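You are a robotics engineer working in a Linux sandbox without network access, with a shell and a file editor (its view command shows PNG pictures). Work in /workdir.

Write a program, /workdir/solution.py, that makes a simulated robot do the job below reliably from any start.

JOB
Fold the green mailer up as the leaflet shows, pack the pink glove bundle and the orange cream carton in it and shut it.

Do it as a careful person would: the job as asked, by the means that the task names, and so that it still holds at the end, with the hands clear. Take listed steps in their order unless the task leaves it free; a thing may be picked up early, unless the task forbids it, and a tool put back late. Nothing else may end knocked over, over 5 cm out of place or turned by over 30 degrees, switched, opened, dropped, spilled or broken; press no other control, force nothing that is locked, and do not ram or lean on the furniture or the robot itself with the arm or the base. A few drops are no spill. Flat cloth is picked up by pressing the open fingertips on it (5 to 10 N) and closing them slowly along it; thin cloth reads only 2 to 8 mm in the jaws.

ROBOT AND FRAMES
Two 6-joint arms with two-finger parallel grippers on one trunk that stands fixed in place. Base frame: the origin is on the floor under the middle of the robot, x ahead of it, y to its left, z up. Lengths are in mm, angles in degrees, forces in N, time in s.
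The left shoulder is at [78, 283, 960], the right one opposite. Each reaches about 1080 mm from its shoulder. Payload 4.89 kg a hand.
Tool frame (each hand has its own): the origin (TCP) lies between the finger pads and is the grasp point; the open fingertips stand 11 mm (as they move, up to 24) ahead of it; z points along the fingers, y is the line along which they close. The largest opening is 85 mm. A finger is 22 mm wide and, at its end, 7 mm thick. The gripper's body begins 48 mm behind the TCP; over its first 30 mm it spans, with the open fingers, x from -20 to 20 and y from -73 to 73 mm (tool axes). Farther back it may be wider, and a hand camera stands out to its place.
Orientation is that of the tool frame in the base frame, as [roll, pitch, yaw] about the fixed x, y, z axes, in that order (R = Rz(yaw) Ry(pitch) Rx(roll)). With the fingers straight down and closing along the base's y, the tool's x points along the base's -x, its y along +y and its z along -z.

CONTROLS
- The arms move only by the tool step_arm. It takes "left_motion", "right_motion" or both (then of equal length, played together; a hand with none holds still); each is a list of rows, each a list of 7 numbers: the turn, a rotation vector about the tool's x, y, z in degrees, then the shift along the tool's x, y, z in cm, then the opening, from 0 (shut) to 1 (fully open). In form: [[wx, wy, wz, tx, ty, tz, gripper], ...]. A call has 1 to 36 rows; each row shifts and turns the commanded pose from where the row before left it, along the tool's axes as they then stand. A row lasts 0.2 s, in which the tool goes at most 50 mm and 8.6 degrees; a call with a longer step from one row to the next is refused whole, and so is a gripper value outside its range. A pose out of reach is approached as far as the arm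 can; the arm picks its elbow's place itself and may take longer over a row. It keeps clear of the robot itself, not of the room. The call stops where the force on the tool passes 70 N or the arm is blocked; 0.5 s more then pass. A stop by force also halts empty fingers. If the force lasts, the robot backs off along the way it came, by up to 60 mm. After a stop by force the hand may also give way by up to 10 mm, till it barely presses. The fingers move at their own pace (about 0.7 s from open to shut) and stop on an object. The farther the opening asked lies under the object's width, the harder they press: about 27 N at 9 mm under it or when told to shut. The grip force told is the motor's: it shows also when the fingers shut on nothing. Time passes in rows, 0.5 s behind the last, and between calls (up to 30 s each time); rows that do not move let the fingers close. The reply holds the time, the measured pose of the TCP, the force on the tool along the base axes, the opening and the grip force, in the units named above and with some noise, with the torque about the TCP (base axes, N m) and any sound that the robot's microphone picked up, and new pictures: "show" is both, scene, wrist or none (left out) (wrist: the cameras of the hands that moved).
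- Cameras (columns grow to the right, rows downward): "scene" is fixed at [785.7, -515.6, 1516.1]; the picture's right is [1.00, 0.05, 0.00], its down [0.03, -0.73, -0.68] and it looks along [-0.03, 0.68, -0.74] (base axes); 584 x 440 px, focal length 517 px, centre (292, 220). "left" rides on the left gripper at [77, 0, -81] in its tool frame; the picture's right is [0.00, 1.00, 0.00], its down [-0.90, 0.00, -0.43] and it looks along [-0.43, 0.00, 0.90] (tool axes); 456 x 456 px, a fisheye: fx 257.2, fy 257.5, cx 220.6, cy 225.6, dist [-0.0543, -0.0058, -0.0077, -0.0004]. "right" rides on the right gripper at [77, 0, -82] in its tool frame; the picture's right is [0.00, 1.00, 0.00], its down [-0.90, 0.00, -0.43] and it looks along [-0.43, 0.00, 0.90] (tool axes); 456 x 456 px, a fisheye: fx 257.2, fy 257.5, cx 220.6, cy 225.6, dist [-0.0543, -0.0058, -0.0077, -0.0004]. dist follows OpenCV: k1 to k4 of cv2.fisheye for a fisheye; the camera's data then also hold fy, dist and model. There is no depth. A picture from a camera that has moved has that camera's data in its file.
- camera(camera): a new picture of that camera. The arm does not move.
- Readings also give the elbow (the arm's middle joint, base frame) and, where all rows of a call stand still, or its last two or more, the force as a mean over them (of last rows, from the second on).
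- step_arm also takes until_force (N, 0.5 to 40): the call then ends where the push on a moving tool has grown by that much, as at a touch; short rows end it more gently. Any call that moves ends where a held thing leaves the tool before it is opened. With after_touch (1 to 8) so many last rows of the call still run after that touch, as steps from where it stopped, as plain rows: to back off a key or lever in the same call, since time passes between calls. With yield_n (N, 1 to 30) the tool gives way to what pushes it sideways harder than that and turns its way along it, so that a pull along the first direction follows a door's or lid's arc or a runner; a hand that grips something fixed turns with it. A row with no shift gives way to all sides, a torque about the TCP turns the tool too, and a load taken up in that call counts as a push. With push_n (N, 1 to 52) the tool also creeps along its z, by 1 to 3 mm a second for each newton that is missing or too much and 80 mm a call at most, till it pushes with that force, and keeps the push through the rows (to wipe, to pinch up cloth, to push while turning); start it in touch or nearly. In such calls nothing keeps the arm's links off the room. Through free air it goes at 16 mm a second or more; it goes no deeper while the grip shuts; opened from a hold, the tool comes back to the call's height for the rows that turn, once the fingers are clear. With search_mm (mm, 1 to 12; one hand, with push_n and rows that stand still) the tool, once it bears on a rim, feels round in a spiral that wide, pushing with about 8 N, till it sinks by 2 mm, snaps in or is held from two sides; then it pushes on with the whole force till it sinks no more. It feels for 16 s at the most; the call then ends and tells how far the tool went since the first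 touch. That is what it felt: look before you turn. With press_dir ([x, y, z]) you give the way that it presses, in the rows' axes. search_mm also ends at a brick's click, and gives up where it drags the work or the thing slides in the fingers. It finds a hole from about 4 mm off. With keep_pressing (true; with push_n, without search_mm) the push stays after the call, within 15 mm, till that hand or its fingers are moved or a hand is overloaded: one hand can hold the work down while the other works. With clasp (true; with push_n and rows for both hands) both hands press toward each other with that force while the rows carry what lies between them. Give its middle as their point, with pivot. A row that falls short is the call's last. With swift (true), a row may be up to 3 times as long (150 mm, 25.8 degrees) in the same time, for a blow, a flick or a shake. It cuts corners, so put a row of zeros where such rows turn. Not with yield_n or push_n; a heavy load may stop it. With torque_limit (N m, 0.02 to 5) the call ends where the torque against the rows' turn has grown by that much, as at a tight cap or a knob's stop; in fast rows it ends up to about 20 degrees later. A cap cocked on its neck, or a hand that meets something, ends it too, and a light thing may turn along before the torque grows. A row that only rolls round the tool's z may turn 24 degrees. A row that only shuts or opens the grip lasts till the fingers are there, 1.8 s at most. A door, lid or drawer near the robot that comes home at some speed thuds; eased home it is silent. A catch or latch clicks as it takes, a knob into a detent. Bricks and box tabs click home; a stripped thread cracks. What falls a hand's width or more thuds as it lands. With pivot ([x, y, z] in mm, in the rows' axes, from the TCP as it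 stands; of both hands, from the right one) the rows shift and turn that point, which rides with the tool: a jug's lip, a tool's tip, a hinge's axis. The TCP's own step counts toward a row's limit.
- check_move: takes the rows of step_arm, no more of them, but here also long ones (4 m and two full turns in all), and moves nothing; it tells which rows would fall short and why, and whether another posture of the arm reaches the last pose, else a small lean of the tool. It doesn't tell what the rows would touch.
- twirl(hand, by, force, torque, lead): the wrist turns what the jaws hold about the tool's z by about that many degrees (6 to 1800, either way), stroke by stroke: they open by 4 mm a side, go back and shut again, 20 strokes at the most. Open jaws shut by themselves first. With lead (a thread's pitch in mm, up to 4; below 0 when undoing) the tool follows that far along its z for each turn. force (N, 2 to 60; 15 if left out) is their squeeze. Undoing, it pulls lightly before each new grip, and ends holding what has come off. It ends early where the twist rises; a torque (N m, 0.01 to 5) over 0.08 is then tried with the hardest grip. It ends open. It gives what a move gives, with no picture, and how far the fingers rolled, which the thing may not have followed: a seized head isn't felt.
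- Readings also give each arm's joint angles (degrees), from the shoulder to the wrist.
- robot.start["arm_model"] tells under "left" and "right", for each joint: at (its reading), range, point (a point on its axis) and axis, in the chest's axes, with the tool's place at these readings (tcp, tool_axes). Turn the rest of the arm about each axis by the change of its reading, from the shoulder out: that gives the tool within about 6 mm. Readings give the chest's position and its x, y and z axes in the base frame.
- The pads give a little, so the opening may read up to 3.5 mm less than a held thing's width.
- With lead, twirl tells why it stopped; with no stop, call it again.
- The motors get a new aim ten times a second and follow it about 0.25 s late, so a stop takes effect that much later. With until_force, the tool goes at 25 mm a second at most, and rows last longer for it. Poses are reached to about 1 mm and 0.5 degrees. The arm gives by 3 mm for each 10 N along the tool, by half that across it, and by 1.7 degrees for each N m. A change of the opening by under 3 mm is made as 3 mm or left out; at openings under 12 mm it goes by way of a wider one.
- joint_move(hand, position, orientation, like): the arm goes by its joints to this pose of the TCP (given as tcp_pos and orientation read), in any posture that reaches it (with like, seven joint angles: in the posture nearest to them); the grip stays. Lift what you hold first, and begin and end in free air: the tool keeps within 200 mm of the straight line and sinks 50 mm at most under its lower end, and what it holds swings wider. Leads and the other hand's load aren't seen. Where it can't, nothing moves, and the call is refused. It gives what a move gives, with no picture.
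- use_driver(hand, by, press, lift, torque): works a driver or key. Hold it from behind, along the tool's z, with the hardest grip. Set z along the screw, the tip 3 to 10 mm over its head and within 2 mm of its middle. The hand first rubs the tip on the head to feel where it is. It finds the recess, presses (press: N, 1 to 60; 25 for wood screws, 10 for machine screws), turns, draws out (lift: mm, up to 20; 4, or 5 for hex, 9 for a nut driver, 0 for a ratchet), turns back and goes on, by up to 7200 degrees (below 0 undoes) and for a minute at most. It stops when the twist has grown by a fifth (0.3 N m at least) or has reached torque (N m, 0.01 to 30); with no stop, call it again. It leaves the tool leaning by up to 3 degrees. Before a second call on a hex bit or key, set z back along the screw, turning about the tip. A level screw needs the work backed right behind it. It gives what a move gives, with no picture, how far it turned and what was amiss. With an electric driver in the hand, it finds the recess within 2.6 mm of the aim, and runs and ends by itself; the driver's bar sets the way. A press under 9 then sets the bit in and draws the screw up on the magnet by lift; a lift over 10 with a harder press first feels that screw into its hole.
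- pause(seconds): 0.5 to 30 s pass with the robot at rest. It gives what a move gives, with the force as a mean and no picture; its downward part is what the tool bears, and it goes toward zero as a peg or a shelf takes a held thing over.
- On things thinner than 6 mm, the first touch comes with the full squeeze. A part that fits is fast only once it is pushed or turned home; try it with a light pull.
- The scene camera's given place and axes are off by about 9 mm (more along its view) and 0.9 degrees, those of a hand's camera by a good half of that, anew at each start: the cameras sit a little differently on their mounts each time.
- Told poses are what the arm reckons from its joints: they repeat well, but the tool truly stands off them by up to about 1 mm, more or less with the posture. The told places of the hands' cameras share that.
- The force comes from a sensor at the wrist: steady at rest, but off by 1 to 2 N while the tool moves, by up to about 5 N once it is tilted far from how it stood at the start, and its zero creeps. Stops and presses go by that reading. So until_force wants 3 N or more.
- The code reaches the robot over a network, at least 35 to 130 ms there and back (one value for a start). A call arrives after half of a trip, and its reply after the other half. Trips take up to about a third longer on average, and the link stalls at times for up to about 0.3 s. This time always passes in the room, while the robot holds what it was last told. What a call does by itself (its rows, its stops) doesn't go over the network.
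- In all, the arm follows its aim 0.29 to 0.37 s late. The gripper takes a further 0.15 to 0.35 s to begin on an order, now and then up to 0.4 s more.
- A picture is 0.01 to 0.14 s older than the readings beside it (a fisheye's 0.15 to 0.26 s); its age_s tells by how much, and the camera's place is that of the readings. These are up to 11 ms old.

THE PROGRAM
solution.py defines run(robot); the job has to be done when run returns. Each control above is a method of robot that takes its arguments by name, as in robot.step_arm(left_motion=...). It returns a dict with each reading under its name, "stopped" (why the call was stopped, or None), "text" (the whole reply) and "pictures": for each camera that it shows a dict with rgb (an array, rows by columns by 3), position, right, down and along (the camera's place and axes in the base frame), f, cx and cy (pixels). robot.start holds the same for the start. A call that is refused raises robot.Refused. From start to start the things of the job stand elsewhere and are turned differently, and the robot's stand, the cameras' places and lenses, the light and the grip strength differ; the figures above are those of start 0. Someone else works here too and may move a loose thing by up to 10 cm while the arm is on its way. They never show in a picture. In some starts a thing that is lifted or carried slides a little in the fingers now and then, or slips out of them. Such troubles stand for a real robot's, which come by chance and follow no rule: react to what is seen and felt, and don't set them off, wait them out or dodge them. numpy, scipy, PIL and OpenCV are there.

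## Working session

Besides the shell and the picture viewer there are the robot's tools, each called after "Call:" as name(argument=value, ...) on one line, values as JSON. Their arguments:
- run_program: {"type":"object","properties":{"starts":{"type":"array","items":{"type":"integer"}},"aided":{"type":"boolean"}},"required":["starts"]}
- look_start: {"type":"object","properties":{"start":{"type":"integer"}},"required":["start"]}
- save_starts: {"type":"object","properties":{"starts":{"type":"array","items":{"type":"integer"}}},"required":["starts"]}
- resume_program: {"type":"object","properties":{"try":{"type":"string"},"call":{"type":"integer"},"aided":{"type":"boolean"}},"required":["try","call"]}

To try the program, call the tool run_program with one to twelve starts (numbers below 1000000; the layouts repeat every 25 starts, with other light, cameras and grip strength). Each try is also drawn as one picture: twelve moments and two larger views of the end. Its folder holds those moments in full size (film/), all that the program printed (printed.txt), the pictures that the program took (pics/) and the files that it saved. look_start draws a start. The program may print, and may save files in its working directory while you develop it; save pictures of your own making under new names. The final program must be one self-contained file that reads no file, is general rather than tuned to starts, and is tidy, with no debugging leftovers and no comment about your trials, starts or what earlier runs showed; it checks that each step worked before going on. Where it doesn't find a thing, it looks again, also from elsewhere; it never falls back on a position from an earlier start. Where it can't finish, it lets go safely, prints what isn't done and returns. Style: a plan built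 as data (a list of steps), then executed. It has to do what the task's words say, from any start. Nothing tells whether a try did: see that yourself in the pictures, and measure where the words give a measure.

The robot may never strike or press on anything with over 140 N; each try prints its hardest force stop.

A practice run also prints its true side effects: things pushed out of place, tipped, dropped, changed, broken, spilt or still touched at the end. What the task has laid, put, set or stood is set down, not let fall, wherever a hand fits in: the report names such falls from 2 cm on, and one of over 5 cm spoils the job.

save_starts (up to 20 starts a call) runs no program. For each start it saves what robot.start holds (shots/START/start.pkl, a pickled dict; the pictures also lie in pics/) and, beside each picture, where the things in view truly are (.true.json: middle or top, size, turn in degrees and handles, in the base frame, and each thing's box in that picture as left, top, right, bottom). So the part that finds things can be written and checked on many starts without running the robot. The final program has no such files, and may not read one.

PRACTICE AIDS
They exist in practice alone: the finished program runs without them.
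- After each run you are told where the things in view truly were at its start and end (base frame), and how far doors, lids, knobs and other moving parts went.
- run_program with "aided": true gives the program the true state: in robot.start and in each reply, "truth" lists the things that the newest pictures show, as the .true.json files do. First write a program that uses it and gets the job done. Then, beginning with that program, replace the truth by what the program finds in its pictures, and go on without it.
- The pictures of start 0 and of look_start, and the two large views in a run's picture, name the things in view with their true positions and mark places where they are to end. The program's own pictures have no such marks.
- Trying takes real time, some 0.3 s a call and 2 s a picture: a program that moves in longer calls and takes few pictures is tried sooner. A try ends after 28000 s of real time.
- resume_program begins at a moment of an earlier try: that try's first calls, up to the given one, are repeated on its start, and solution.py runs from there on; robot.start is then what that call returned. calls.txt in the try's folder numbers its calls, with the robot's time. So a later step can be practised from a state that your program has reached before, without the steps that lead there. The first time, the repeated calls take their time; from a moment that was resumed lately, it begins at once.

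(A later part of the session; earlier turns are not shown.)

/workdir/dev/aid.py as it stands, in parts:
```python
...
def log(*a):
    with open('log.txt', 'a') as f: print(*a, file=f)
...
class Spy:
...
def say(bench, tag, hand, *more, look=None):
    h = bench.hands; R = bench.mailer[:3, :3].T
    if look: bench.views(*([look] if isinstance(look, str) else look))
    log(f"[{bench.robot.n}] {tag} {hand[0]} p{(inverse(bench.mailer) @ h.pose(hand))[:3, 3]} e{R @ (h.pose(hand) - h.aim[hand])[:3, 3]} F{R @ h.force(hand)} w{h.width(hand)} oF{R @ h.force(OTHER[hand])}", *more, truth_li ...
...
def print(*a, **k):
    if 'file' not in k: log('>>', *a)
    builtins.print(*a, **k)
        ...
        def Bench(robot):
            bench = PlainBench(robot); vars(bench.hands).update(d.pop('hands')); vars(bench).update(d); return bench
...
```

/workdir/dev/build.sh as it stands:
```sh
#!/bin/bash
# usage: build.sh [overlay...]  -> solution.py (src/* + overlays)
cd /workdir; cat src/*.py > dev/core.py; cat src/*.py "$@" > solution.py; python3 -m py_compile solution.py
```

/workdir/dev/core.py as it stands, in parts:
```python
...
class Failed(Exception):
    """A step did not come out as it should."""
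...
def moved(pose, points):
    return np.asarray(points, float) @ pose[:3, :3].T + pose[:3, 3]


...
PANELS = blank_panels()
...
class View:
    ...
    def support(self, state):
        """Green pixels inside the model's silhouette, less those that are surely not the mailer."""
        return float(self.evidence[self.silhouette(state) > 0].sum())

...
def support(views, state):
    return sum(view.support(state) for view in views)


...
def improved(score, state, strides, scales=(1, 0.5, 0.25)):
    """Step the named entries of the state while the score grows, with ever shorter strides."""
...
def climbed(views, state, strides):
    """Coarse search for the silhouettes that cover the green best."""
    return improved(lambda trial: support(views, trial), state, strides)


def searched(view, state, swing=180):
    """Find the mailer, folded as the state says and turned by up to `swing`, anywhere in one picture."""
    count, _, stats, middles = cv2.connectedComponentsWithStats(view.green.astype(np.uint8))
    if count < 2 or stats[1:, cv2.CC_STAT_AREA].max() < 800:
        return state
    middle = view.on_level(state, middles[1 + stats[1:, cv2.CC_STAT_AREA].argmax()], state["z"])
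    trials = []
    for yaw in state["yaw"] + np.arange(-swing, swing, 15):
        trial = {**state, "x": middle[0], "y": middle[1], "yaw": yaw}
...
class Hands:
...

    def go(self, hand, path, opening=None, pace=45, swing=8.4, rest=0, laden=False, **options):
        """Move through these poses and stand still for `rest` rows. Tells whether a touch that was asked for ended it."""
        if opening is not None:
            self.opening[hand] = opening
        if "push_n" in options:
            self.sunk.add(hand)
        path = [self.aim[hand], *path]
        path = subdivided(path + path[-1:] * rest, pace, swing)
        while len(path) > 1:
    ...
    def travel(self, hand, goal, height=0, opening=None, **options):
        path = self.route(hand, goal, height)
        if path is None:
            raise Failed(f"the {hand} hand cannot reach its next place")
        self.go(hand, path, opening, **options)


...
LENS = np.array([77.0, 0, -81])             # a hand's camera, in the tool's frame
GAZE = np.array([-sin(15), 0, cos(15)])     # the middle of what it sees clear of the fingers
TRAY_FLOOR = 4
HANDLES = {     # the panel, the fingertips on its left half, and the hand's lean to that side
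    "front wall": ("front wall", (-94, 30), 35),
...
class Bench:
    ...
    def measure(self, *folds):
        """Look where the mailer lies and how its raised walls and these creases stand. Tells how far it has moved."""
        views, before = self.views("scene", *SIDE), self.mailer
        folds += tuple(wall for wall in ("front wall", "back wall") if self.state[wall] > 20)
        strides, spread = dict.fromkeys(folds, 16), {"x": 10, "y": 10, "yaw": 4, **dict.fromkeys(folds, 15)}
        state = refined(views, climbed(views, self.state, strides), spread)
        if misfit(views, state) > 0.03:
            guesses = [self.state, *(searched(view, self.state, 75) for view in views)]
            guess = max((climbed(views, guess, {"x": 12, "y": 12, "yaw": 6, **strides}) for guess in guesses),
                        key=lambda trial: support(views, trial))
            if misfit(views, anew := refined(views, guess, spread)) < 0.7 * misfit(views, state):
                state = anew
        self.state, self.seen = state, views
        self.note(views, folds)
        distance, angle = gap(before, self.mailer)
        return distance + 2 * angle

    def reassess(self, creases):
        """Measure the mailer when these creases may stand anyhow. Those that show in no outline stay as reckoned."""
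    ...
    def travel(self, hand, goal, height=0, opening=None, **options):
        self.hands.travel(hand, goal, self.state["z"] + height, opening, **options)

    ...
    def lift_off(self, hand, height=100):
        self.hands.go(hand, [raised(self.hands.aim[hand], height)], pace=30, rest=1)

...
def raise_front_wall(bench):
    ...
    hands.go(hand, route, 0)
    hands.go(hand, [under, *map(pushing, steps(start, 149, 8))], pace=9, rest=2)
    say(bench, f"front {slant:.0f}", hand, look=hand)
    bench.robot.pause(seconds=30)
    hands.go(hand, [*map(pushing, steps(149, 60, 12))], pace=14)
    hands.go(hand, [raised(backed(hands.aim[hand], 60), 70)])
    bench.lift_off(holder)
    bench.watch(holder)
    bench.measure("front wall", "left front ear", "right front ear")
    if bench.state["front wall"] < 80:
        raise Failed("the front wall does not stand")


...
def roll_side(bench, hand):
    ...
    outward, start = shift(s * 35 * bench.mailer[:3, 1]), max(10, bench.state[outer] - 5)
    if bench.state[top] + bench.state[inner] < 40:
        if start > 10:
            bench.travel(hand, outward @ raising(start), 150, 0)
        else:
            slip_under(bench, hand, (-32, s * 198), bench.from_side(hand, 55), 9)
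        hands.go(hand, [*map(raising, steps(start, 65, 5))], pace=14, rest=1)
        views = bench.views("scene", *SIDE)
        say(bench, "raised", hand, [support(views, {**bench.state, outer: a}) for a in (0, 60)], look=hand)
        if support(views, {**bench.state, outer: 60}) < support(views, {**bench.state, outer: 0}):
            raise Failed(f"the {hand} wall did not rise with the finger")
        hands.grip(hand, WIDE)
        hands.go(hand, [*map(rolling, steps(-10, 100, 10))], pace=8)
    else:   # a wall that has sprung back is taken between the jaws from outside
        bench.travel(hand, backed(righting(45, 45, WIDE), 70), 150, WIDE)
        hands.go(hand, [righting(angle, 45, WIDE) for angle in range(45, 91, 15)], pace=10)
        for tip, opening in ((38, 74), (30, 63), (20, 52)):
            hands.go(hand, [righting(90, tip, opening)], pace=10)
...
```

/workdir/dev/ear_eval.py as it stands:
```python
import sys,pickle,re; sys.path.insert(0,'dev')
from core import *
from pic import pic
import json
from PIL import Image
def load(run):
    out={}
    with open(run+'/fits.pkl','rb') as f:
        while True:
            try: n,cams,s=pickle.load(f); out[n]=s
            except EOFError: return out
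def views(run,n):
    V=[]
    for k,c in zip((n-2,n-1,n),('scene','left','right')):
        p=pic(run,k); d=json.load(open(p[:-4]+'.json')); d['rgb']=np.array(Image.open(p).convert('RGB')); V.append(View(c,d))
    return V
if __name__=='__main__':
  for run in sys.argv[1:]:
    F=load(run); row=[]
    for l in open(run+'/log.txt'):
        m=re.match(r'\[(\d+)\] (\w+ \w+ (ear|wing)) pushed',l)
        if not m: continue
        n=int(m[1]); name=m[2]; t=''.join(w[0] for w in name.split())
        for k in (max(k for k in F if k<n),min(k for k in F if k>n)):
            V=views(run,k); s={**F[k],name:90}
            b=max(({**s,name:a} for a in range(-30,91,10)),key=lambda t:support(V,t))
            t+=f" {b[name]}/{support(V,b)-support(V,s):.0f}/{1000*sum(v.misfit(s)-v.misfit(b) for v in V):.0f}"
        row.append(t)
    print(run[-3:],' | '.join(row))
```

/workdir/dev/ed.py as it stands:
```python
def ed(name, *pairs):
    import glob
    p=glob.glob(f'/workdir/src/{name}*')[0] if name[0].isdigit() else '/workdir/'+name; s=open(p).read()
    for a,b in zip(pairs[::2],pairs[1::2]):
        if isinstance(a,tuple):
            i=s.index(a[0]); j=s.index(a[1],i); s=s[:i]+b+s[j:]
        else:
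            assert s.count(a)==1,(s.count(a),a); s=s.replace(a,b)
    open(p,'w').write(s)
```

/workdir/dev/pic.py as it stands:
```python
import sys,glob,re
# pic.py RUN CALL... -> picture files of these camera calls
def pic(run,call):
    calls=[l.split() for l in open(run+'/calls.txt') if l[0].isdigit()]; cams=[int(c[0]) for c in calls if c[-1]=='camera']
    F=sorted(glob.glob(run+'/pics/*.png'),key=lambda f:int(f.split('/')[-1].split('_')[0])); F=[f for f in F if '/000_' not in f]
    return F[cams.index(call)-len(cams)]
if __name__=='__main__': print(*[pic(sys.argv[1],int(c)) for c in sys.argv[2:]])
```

```bash
cd /workdir; PYTHONPATH=dev python3 - <<'EOF'
from ed import ed
import re
ed('30','''    """Coarse search for the silhouettes that cover the green best."""
    return improved(lambda trial: support(views, trial), state, strides)
''','''    """Coarse search for the silhouettes that cover the green best.

    A crease is changed only for a clear gain, and never past square, where its panel would just hide among the others.
    """
    def score(trial):
        changed = [name for name in PANELS if trial[name] != state[name]]
        if any(trial[name] > 92 for name in changed):
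            return -np.inf
        return support(views, trial) - 3 * sum(abs(trial[name] - state[name]) for name in changed)

    return improved(score, state, strides)
''')
ed('50','''        self.state, self.seen = state, views
''','''        self.state, self.seen = {**state, **{crease: min(92, state[crease]) for crease in folds}}, views
''',
'''        self.hands.travel(hand, goal, self.state["z"] + height''','''        if moved(goal, HAND_BODY)[:, 2].min() < self.state["z"]:
            raise Failed(f"the {hand} hand would meet the table")
        self.hands.travel(hand, goal, self.state["z"] + height''',
'''TRAY_FLOOR = 4
''','''HAND_BODY = [*product((-20, 20), (-60, 60), [-48]), *product((-45, 45), (-45, 45), [-200]), LENS + 20 * X]
TRAY_FLOOR = 4
''','height)], pace=30, rest=1)','height)], rest=1)')
ed('60','''    bench.measure("front wall", "left front ear", "right front ear")
''','''    bench.state.update({"front wall": 86, "left front ear": -9, "right front ear": -9})    # the sides bend the ears back
    bench.reassess(["front wall"])
''','''        say(bench, "raised", hand, [support(views, {**bench.state, outer: a}) for a in (0, 60)], look=hand)
''','')
ed('40','pace=45, swing=8.4','pace=20, swing=6')
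for f in ('50_bench','60_steps','70_packing','80_plan'):
    s=open(f'src/{f}.py').read(); open(f'src/{f}.py','w').write(re.sub(r', pace=2[05]\b','',s))
EOF
grep -n 'pace=' src/*.py | sed -E 's/.*(pace=[0-9]+).*/\1/' | sort | uniq -c | tr '\n' ' '
cat > dev/replay.py <<'EOF'
# replay.py RUN:CALL... : measure() again from a disturbed true state
import sys,re; sys.path.insert(0,'dev')
from ear_eval import *
Bench.note=lambda *a:None
N={'fw':'front wall','bw':'back wall','l':'lid','tf':'tuck flap'}
for arg in sys.argv[1:]:
    r,n=arg.split(':'); import glob; run=glob.glob(f'runs/03[057]_start{r}')[0]; F=load(run)
    for n in map(int,n.split(',')):
        l=[l for l in open(run+'/log.txt') if l.startswith(f'[{n}] seen')][0]; T=dict(re.findall(r' (\w+)=(-?[\d.]+)',l.split('TRUE')[1]))
        b=Bench.__new__(Bench); p=F[max(k for k in F if k<n)]; b.state=dict(F[n]); b.state.update({k:p[k] for k in ('x','y','yaw')}); b.state['front wall']=86
        if b.state['back wall']>20: b.state['back wall']=87
        else: b.state.update({'left front ear':-9,'right front ear':-9,'back wall':0})
        folds=[N[k] for k in ('l','tf','bw') if f' {k}=' in l.split('TRUE')[0]]
        if b.state['lid']>70: b.state['lid']=90
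        V=views(run,n); b.views=lambda *a:V; b.measure(*folds)
        print(r,n,*[f'{b.state[k]:.1f}' for k in ('x','y','yaw',*N.values())],'| was',l.split('seen')[1].split('misfit')[0],'| T',' '.join(l.split('TRUE')[1].split()[:3]),*[k+T[k] for k in N if k in T])
EOF
dev/build.sh dev/aid.py; echo; python3 dev/replay.py 113:63,67,79,91,474 35:347,412 124:65,102 115:75 118:71,415 123:417 109:62,164 108:124,127 29:339 30:237
```

```text
      3 pace=10       1 pace=12       2 pace=14       4 pace=15       1 pace=20       1 pace=3       3 pace=5       2 pace=6       5 pace=8       1 pace=9 
113 63 612.5 -16.9 44.7 84.6 0.0 0.0 0.0 | was  612.5,-16.9,729.4 y44.7 fw=84.6 lfe=-6.8 rfe=73.9  | T 612,-17,732 y45 t0 fw86
113 67 612.7 -17.0 44.7 89.4 0.0 0.0 0.0 | was  612.6,-17.3,729.4 y44.8 fw=134.5  | T 612,-17,732 y45 t0 fw86
113 79 612.5 -16.6 44.7 85.0 0.0 0.0 0.0 | was  612.3,-16.8,729.4 y44.7 fw=166.3  | T 612,-17,731 y45 t0 fw86
113 91 612.5 -16.8 44.7 84.8 0.0 0.0 0.0 | was  612.3,-16.9,729.4 y44.7 fw=165.9  | T 612,-17,731 y45 t0 fw86
113 474 605.5 111.4 -0.4 89.3 89.8 83.0 90.0 | was  605.4,111.1,729.4 y-0.4 l=145.6 fw=89.4 bw=89.3  | T bw=91 fw=89 llw=93 fw89 bw91 l91
35 347 513.0 -3.3 -3.4 88.8 88.0 -20.0 55.2 | was  503.6,-2.6,729.1 y-3.6 l=-13.9 fw=108.4 bw=80.9  | T 513,-2,731 y-3 t0 fw89 bw89 l-20 tf51
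35 412 513.4 -3.2 -3.4 88.9 89.7 82.1 90.0 | was  513.4,-3.3,729.1 y-3.4 l=145.7 fw=88.9 bw=89.8  | T bw=91 fw=89 llw=92 fw89 bw91 l91
124 65 452.9 -245.1 -46.0 84.6 0.0 0.0 0.0 | was  452.7,-245.1,728.6 y-46.0 fw=84.7 lfe=73.4 rfe=-8.7  | T 454,-246,732 y-46 t0 fw86
124 102 545.0 -2.6 -1.1 81.5 12.3 0.0 0.0 | was  543.5,-7.6,728.6 y0.2 bw=12.7 fw=69.9  | T 546,-5,740 y-1 t7 fw86
115 75 633.1 142.7 -0.7 79.9 11.9 0.0 0.0 | was  633.7,145.7,729.3 y-1.4 bw=11.9 fw=78.6  | T 634,136,739 y0 t7 fw86
118 71 628.7 140.7 -0.5 77.7 12.2 0.0 0.0 | was  628.7,141.2,728.6 y-0.6 bw=12.2 fw=76.2  | T 630,138,740 y0 t7 fw86
118 415 631.0 140.7 -2.3 89.5 89.3 83.7 90.0 | was  631.1,140.5,728.6 y-2.2 l=146.7 fw=89.3 bw=89.4  | T bw=91 fw=89 llw=90 fw89 bw91 l91
123 417 645.7 142.7 -1.6 89.7 89.3 82.4 90.0 | was  645.6,142.8,728.8 y-1.6 l=80.5 fw=104.6 bw=90.1  | T 646,143,731 y-1 t0 fw89 bw91 l91
109 62 601.1 58.4 47.2 85.5 0.0 0.0 0.0 | was  601.1,58.4,728.5 y47.1 fw=85.4 lfe=-8.0 rfe=83.8  | T 601,59,732 y47 t0 fw86
109 164 620.7 149.4 -0.5 86.8 76.8 0.0 0.0 | was  620.7,149.3,728.5 y-0.5 fw=86.8 bw=76.8  | T 622,149,731 y0 t0 fw87
108 124 643.4 170.9 -0.2 84.9 78.9 0.0 0.0 | was  643.4,170.9,728.3 y-0.2 fw=84.9 bw=78.9  | T 643,170,731 y0 t0
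108 127 643.4 171.0 -0.2 84.8 78.9 0.0 0.0 | was  643.4,171.0,728.3 y-0.2 rbe=86.1 fw=84.7 bw=78.9  | T 643,170,731 y0 t0
29 339 642.9 171.9 2.0 87.8 85.1 -14.0 52.2 | was  642.6,171.8,730.7 y2.0 l=-13.7 fw=88.1 bw=84.9  | T 644,171,731 y2 t0 bw91 l-22
30 237 637.1 173.7 -1.1 89.7 87.4 0.0 0.0 | was  637.0,173.8,728.7 y-1.0 fw=89.8 bw=87.4  | T 639,168,732 y-1 t0 bw87
```

```bash
cd /workdir; ls; ls src dev bak; wc -l src/*
```

```text
__pycache__
bak
dev
pics
runs
shots
solution.py
src
start0
tmp
bak:
src_ctx2
src_ctx3
src_ctx4
src_ctx5
src_ctx6a
src_ctx6b
src_ctx7a
src_ctx7b

dev:
aid.py
build.sh
cam.py
core.py
dry.py
e1.py
e2.py
e3.py
e4.py
e5.py
e6.py
ear_eval.py
ed.py
edges.json
final.sh
fit_err.py
fits.py
goods_eval.py
handmodel.py
key.sh
lg.sh
lib0.py
mont.py
pic.py
replay.py
sim.py
snap.py
sum.sh
sweep.sh
vis.py
x1.py
x2.py
x2_roll.py

src:
10_geometry.py
20_model.py
30_vision.py
40_motion.py
50_bench.py
60_steps.py
70_packing.py
80_plan.py
  101 src/10_geometry.py
   78 src/20_model.py
  279 src/30_vision.py
  180 src/40_motion.py
  239 src/50_bench.py
  342 src/60_steps.py
  213 src/70_packing.py
   76 src/80_plan.py
 1508 total
```

```bash
cd /workdir; cat dev/final.sh dev/build.sh dev/key.sh; cat src/10_geometry.py src/20_model.py
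```

```text
#!/bin/bash
# final.sh : src/* without the dev lines -> solution.py
cd /workdir; cat src/*.py | grep -vE '^\s+(say\(|(self|bench)\.note\()' > solution.py; python3 -m py_compile solution.py; grep -nE 'say\(|note\(|truth' solution.py; wc -l solution.py
#!/bin/bash
# usage: build.sh [overlay...]  -> solution.py (src/* + overlays)
cd /workdir; cat src/*.py > dev/core.py; cat src/*.py "$@" > solution.py; python3 -m py_compile solution.py
#!/bin/bash
# key.sh DIR... : one-glance digest of real runs
for d in "$@"; do python3 - "$d" <<'PY'
import sys,re
L=open(sys.argv[1]+'/log.txt').read().split('\n'); out=[]; last={}
def T(l,*k):
    t=l.split('TRUE')[-1]; return ','.join((re.search(rf' {x}=(-?\d+)',t) or [0,'?'])[1] for x in k)
for l in L:
    if 'TRUE' in l: last.update(dict(re.findall(r' (\w+)=(-?\d+)',l.split('TRUE')[-1])))
    n=(re.search(r'\[(\d+)\]',l) or [0,''])[1]; w=(re.search(r' w(-?[\d.]+)',l) or [0,''])[1]
    if '] front ' in l: out.append('front '+T(l,'fw','lfe'))
    elif l.startswith('==') and '#1 ' in l: out.append(f"rest {last.get('fw')},{last.get('lfe')} (saw {re.search(r'fw=([-0-9.]+)',prev)[1]})")
    elif '] squeeze' in l: out.append(f'sq{w}:'+T(l,'fw','bw',l.split()[2]+'wt'))
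    elif 'heard' in l: out.append(l.split('heard:')[1].strip().replace('click','c'))
    elif '] down' in l: out.append('down %.0f'%float(re.search(r'oF\[.*?\] (\S+)',l)[1]))
    elif '] gripped' in l: out.append(f'grip{l.split()[2]}{w}')
    elif '] nudged' in l: out.append('nudge')
    elif l.startswith('XX') or l.startswith('>> C') or 'Error' in l: out.append('\n  '+re.sub(' +',' ',l)[:150]+'\n  '*l.startswith('>'))
    elif 'stopped' in l and 'as much as' not in l: out.append(f'[{n}]'+('left' if 'left the tool' in l else l[12:110]))
    prev=l
print(sys.argv[1].split('/')[-1],[l for l in L if l.startswith('==')][-1][3:24],'|',' | '.join(out)); print('  last',' '.join(f'{k}={v}' for k,v in last.items() if abs(int(v)-90)>4))
PY
done
"""Fold a roll-end mailer from its flat blank, pack the two goods in it and shut it.

Lengths are in mm, angles in degrees and poses are 4 x 4 matrices. The mailer's frame lies on the
table under the middle of its floor, with x toward the lid, y to the left and z up.
"""
import re
from contextlib import suppress
from itertools import dropwhile, islice, product

import cv2
import numpy as np
from scipy.optimize import least_squares
from scipy.spatial.transform import Rotation

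X, Y, Z = np.eye(3)
SIDE = {"left": 1, "right": -1}
OTHER = {"left": "right", "right": "left"}


class Failed(Exception):
    """A step did not come out as it should."""


# ---------------------------------------------------------------- geometry

def unit(vector):
    vector = np.asarray(vector, float)
    return vector / (np.linalg.norm(vector, axis=-1, keepdims=True) + 1e-12)


def cos(angle):
    return np.cos(np.radians(angle))


def sin(angle):
    return np.sin(np.radians(angle))


def bearing(vector):
    return np.degrees(np.arctan2(vector[1], vector[0]))


def heading(angle):
    return np.array([cos(angle), sin(angle), 0.0])


def wrapped(angle, period=360):
    return (angle + period / 2) % period - period / 2


def frame(axes, origin):
    pose = np.eye(4)
    pose[:3, :3], pose[:3, 3] = axes, origin
    return pose


def shift(vector):
    return frame(np.eye(3), vector)


def spin(axis, angle):
    return cv2.Rodrigues(np.radians(angle) * np.asarray(axis, float))[0]


def turn(axis, angle, about=(0, 0, 0)):
    axes = spin(axis, angle)
    return frame(axes, about - axes @ np.asarray(about, float))


def inverse(pose):
    return frame(pose[:3, :3].T, -pose[:3, :3].T @ pose[:3, 3])


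def moved(pose, points):
    return np.asarray(points, float) @ pose[:3, :3].T + pose[:3, 3]


def twist(a, b):
    """The rotation vector from pose a to pose b, in a's axes."""
    return Rotation.from_matrix(a[:3, :3].T @ b[:3, :3]).as_rotvec(degrees=True)


def blend(a, b, share):
    return frame(a[:3, :3] @ spin(twist(a, b), share), a[:3, 3] + share * (b[:3, 3] - a[:3, 3]))


def gap(a, b):
    """The distance and the angle between two poses."""
    return np.linalg.norm(a[:3, 3] - b[:3, 3]), np.linalg.norm(twist(a, b))


def clearance(points, others):
    """The least distance, seen from above, between two sets of points."""
    return np.linalg.norm(np.atleast_2d(points)[:, None, :2] - others[:, :2], axis=2).min()


def steps(start, end, size):
    """Even steps of at most that size, without the start and with the end."""
    return np.linspace(start, end, 1 + max(1, int(np.ceil(abs(end - start) / size))))[1:]


# ---------------------------------------------------------------- the mailer's shape

CARD = 2.7          # thickness of the board; creases turn about its middle
HALF_DEPTH = 56.5   # from the middle of the floor to the creases of the front and the back wall
HALF_WIDTH = 88.3   # and to the creases of the side walls
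WALL = 63.0         # height of the walls
SIDE_PARTS = ("outer wall", "wall top", "inner wall")


class Panel:
    """A stiff piece of the blank as it lies flat: its outline and the crease it hangs on."""

    def __init__(self, outline, parent=None, crease=(0, 0), outward=X):
        self.parent = parent
        self.crease = np.array([*crease, CARD / 2])
        self.outward = outward
        self.axis = np.cross(outward, Z)
        corners = np.array(outline, float)
        if cv2.contourArea(corners.astype(np.float32), oriented=True) < 0:
            corners = corners[::-1]
        rim, marks, normals = [], [], []
        for a, b in zip(corners, np.roll(corners, -1, axis=0)):
            count = int(np.ceil(np.linalg.norm(b - a) / 5))
            rim += [a + (b - a) * i / count for i in range(0, count, 3)]
            marks += [a + (b - a) * (i + 0.5) / count for i in range(count)]
            normals += [unit([b[1] - a[1], a[0] - b[0]])] * count
        self.rim, self.marks, self.normals = (np.pad(v, ((0, 0), (0, 1))) for v in (rim, marks, normals))


def blank_panels():
    """All panels by name, each after its parent."""
    def both_y(half):
        return half + [(x, -y) for x, y in reversed(half)]

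    def both_x(half):
        return half + [(-x, y) for x, y in reversed(half)]

    d, w, rim = HALF_DEPTH, HALF_WIDTH, HALF_DEPTH + WALL
    flap = [(229.1, 72.5), (265.3, 72.3), (273.5, 70.1), (280.5, 65), (285, 57.5), (285.8, 48.8)]
    ear = [(60, 85), (117.4, 85), (115.6, 112), (101.4, 137), (63, 137), (60, 133)]
    wing = [(121.5, 77), (126.7, 92.9), (134.2, 104.1), (146.7, 116.2), (168.4, 130.8), (203.9, 130.7), (222.9, 77)]
    panels = {
        "floor": Panel(both_y([(-d, w), (d, w)])),
        "front wall": Panel(both_y([(9 - rim, 3), (-rim, 9), (-rim, 85), (-d, 85)]), "floor", (-d, 0), -X),
        "back wall": Panel(both_y([(d, 85), (rim, 85)]), "floor", (d, 0), X),
        "lid": Panel(both_y([(rim, 77), (229.1, 77)]), "back wall", (rim, 0), X),
        "tuck flap": Panel(both_y(flap), "lid", (229.1, 0), X),
    }
    for side, s in SIDE.items():
        for name, parent, crease, outline in (
                ("front ear", "front wall", (-d, 85), [(-x, y) for x, y in ear]),
                ("back ear", "back wall", (d, 85), ear),
                ("lid wing", "lid", (rim, 77), wing),
                ("outer wall", "floor", (0, w), both_x([(57.9, w), (57.9, 151.4)])),
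                ("wall top", f"{side} outer wall", (0, 151.4), both_x([(54, 151.4), (53.8, 158.1)])),
                ("inner wall", f"{side} wall top", (0, 158.1), both_x([(53.8, 158.1), (50.8, 218.6)]))):
            panels[f"{side} {name}"] = Panel(np.multiply(outline, (1, s)), parent, np.multiply(crease, (1, s)), s * Y)
    return panels


PANELS = blank_panels()


def mailer_frame(state):
    return frame(spin(Z, state["yaw"]), (state["x"], state["y"], state["z"]))


def panel_frames(state):
    """For each panel, the pose that takes it from the flat blank to its place in the room."""
    frames = {}
    for name, panel in PANELS.items():
        if panel.parent is None:
            frames[name] = mailer_frame(state)
        else:
            frames[name] = frames[panel.parent] @ turn(panel.axis, state[name], panel.crease)
    return frames
```

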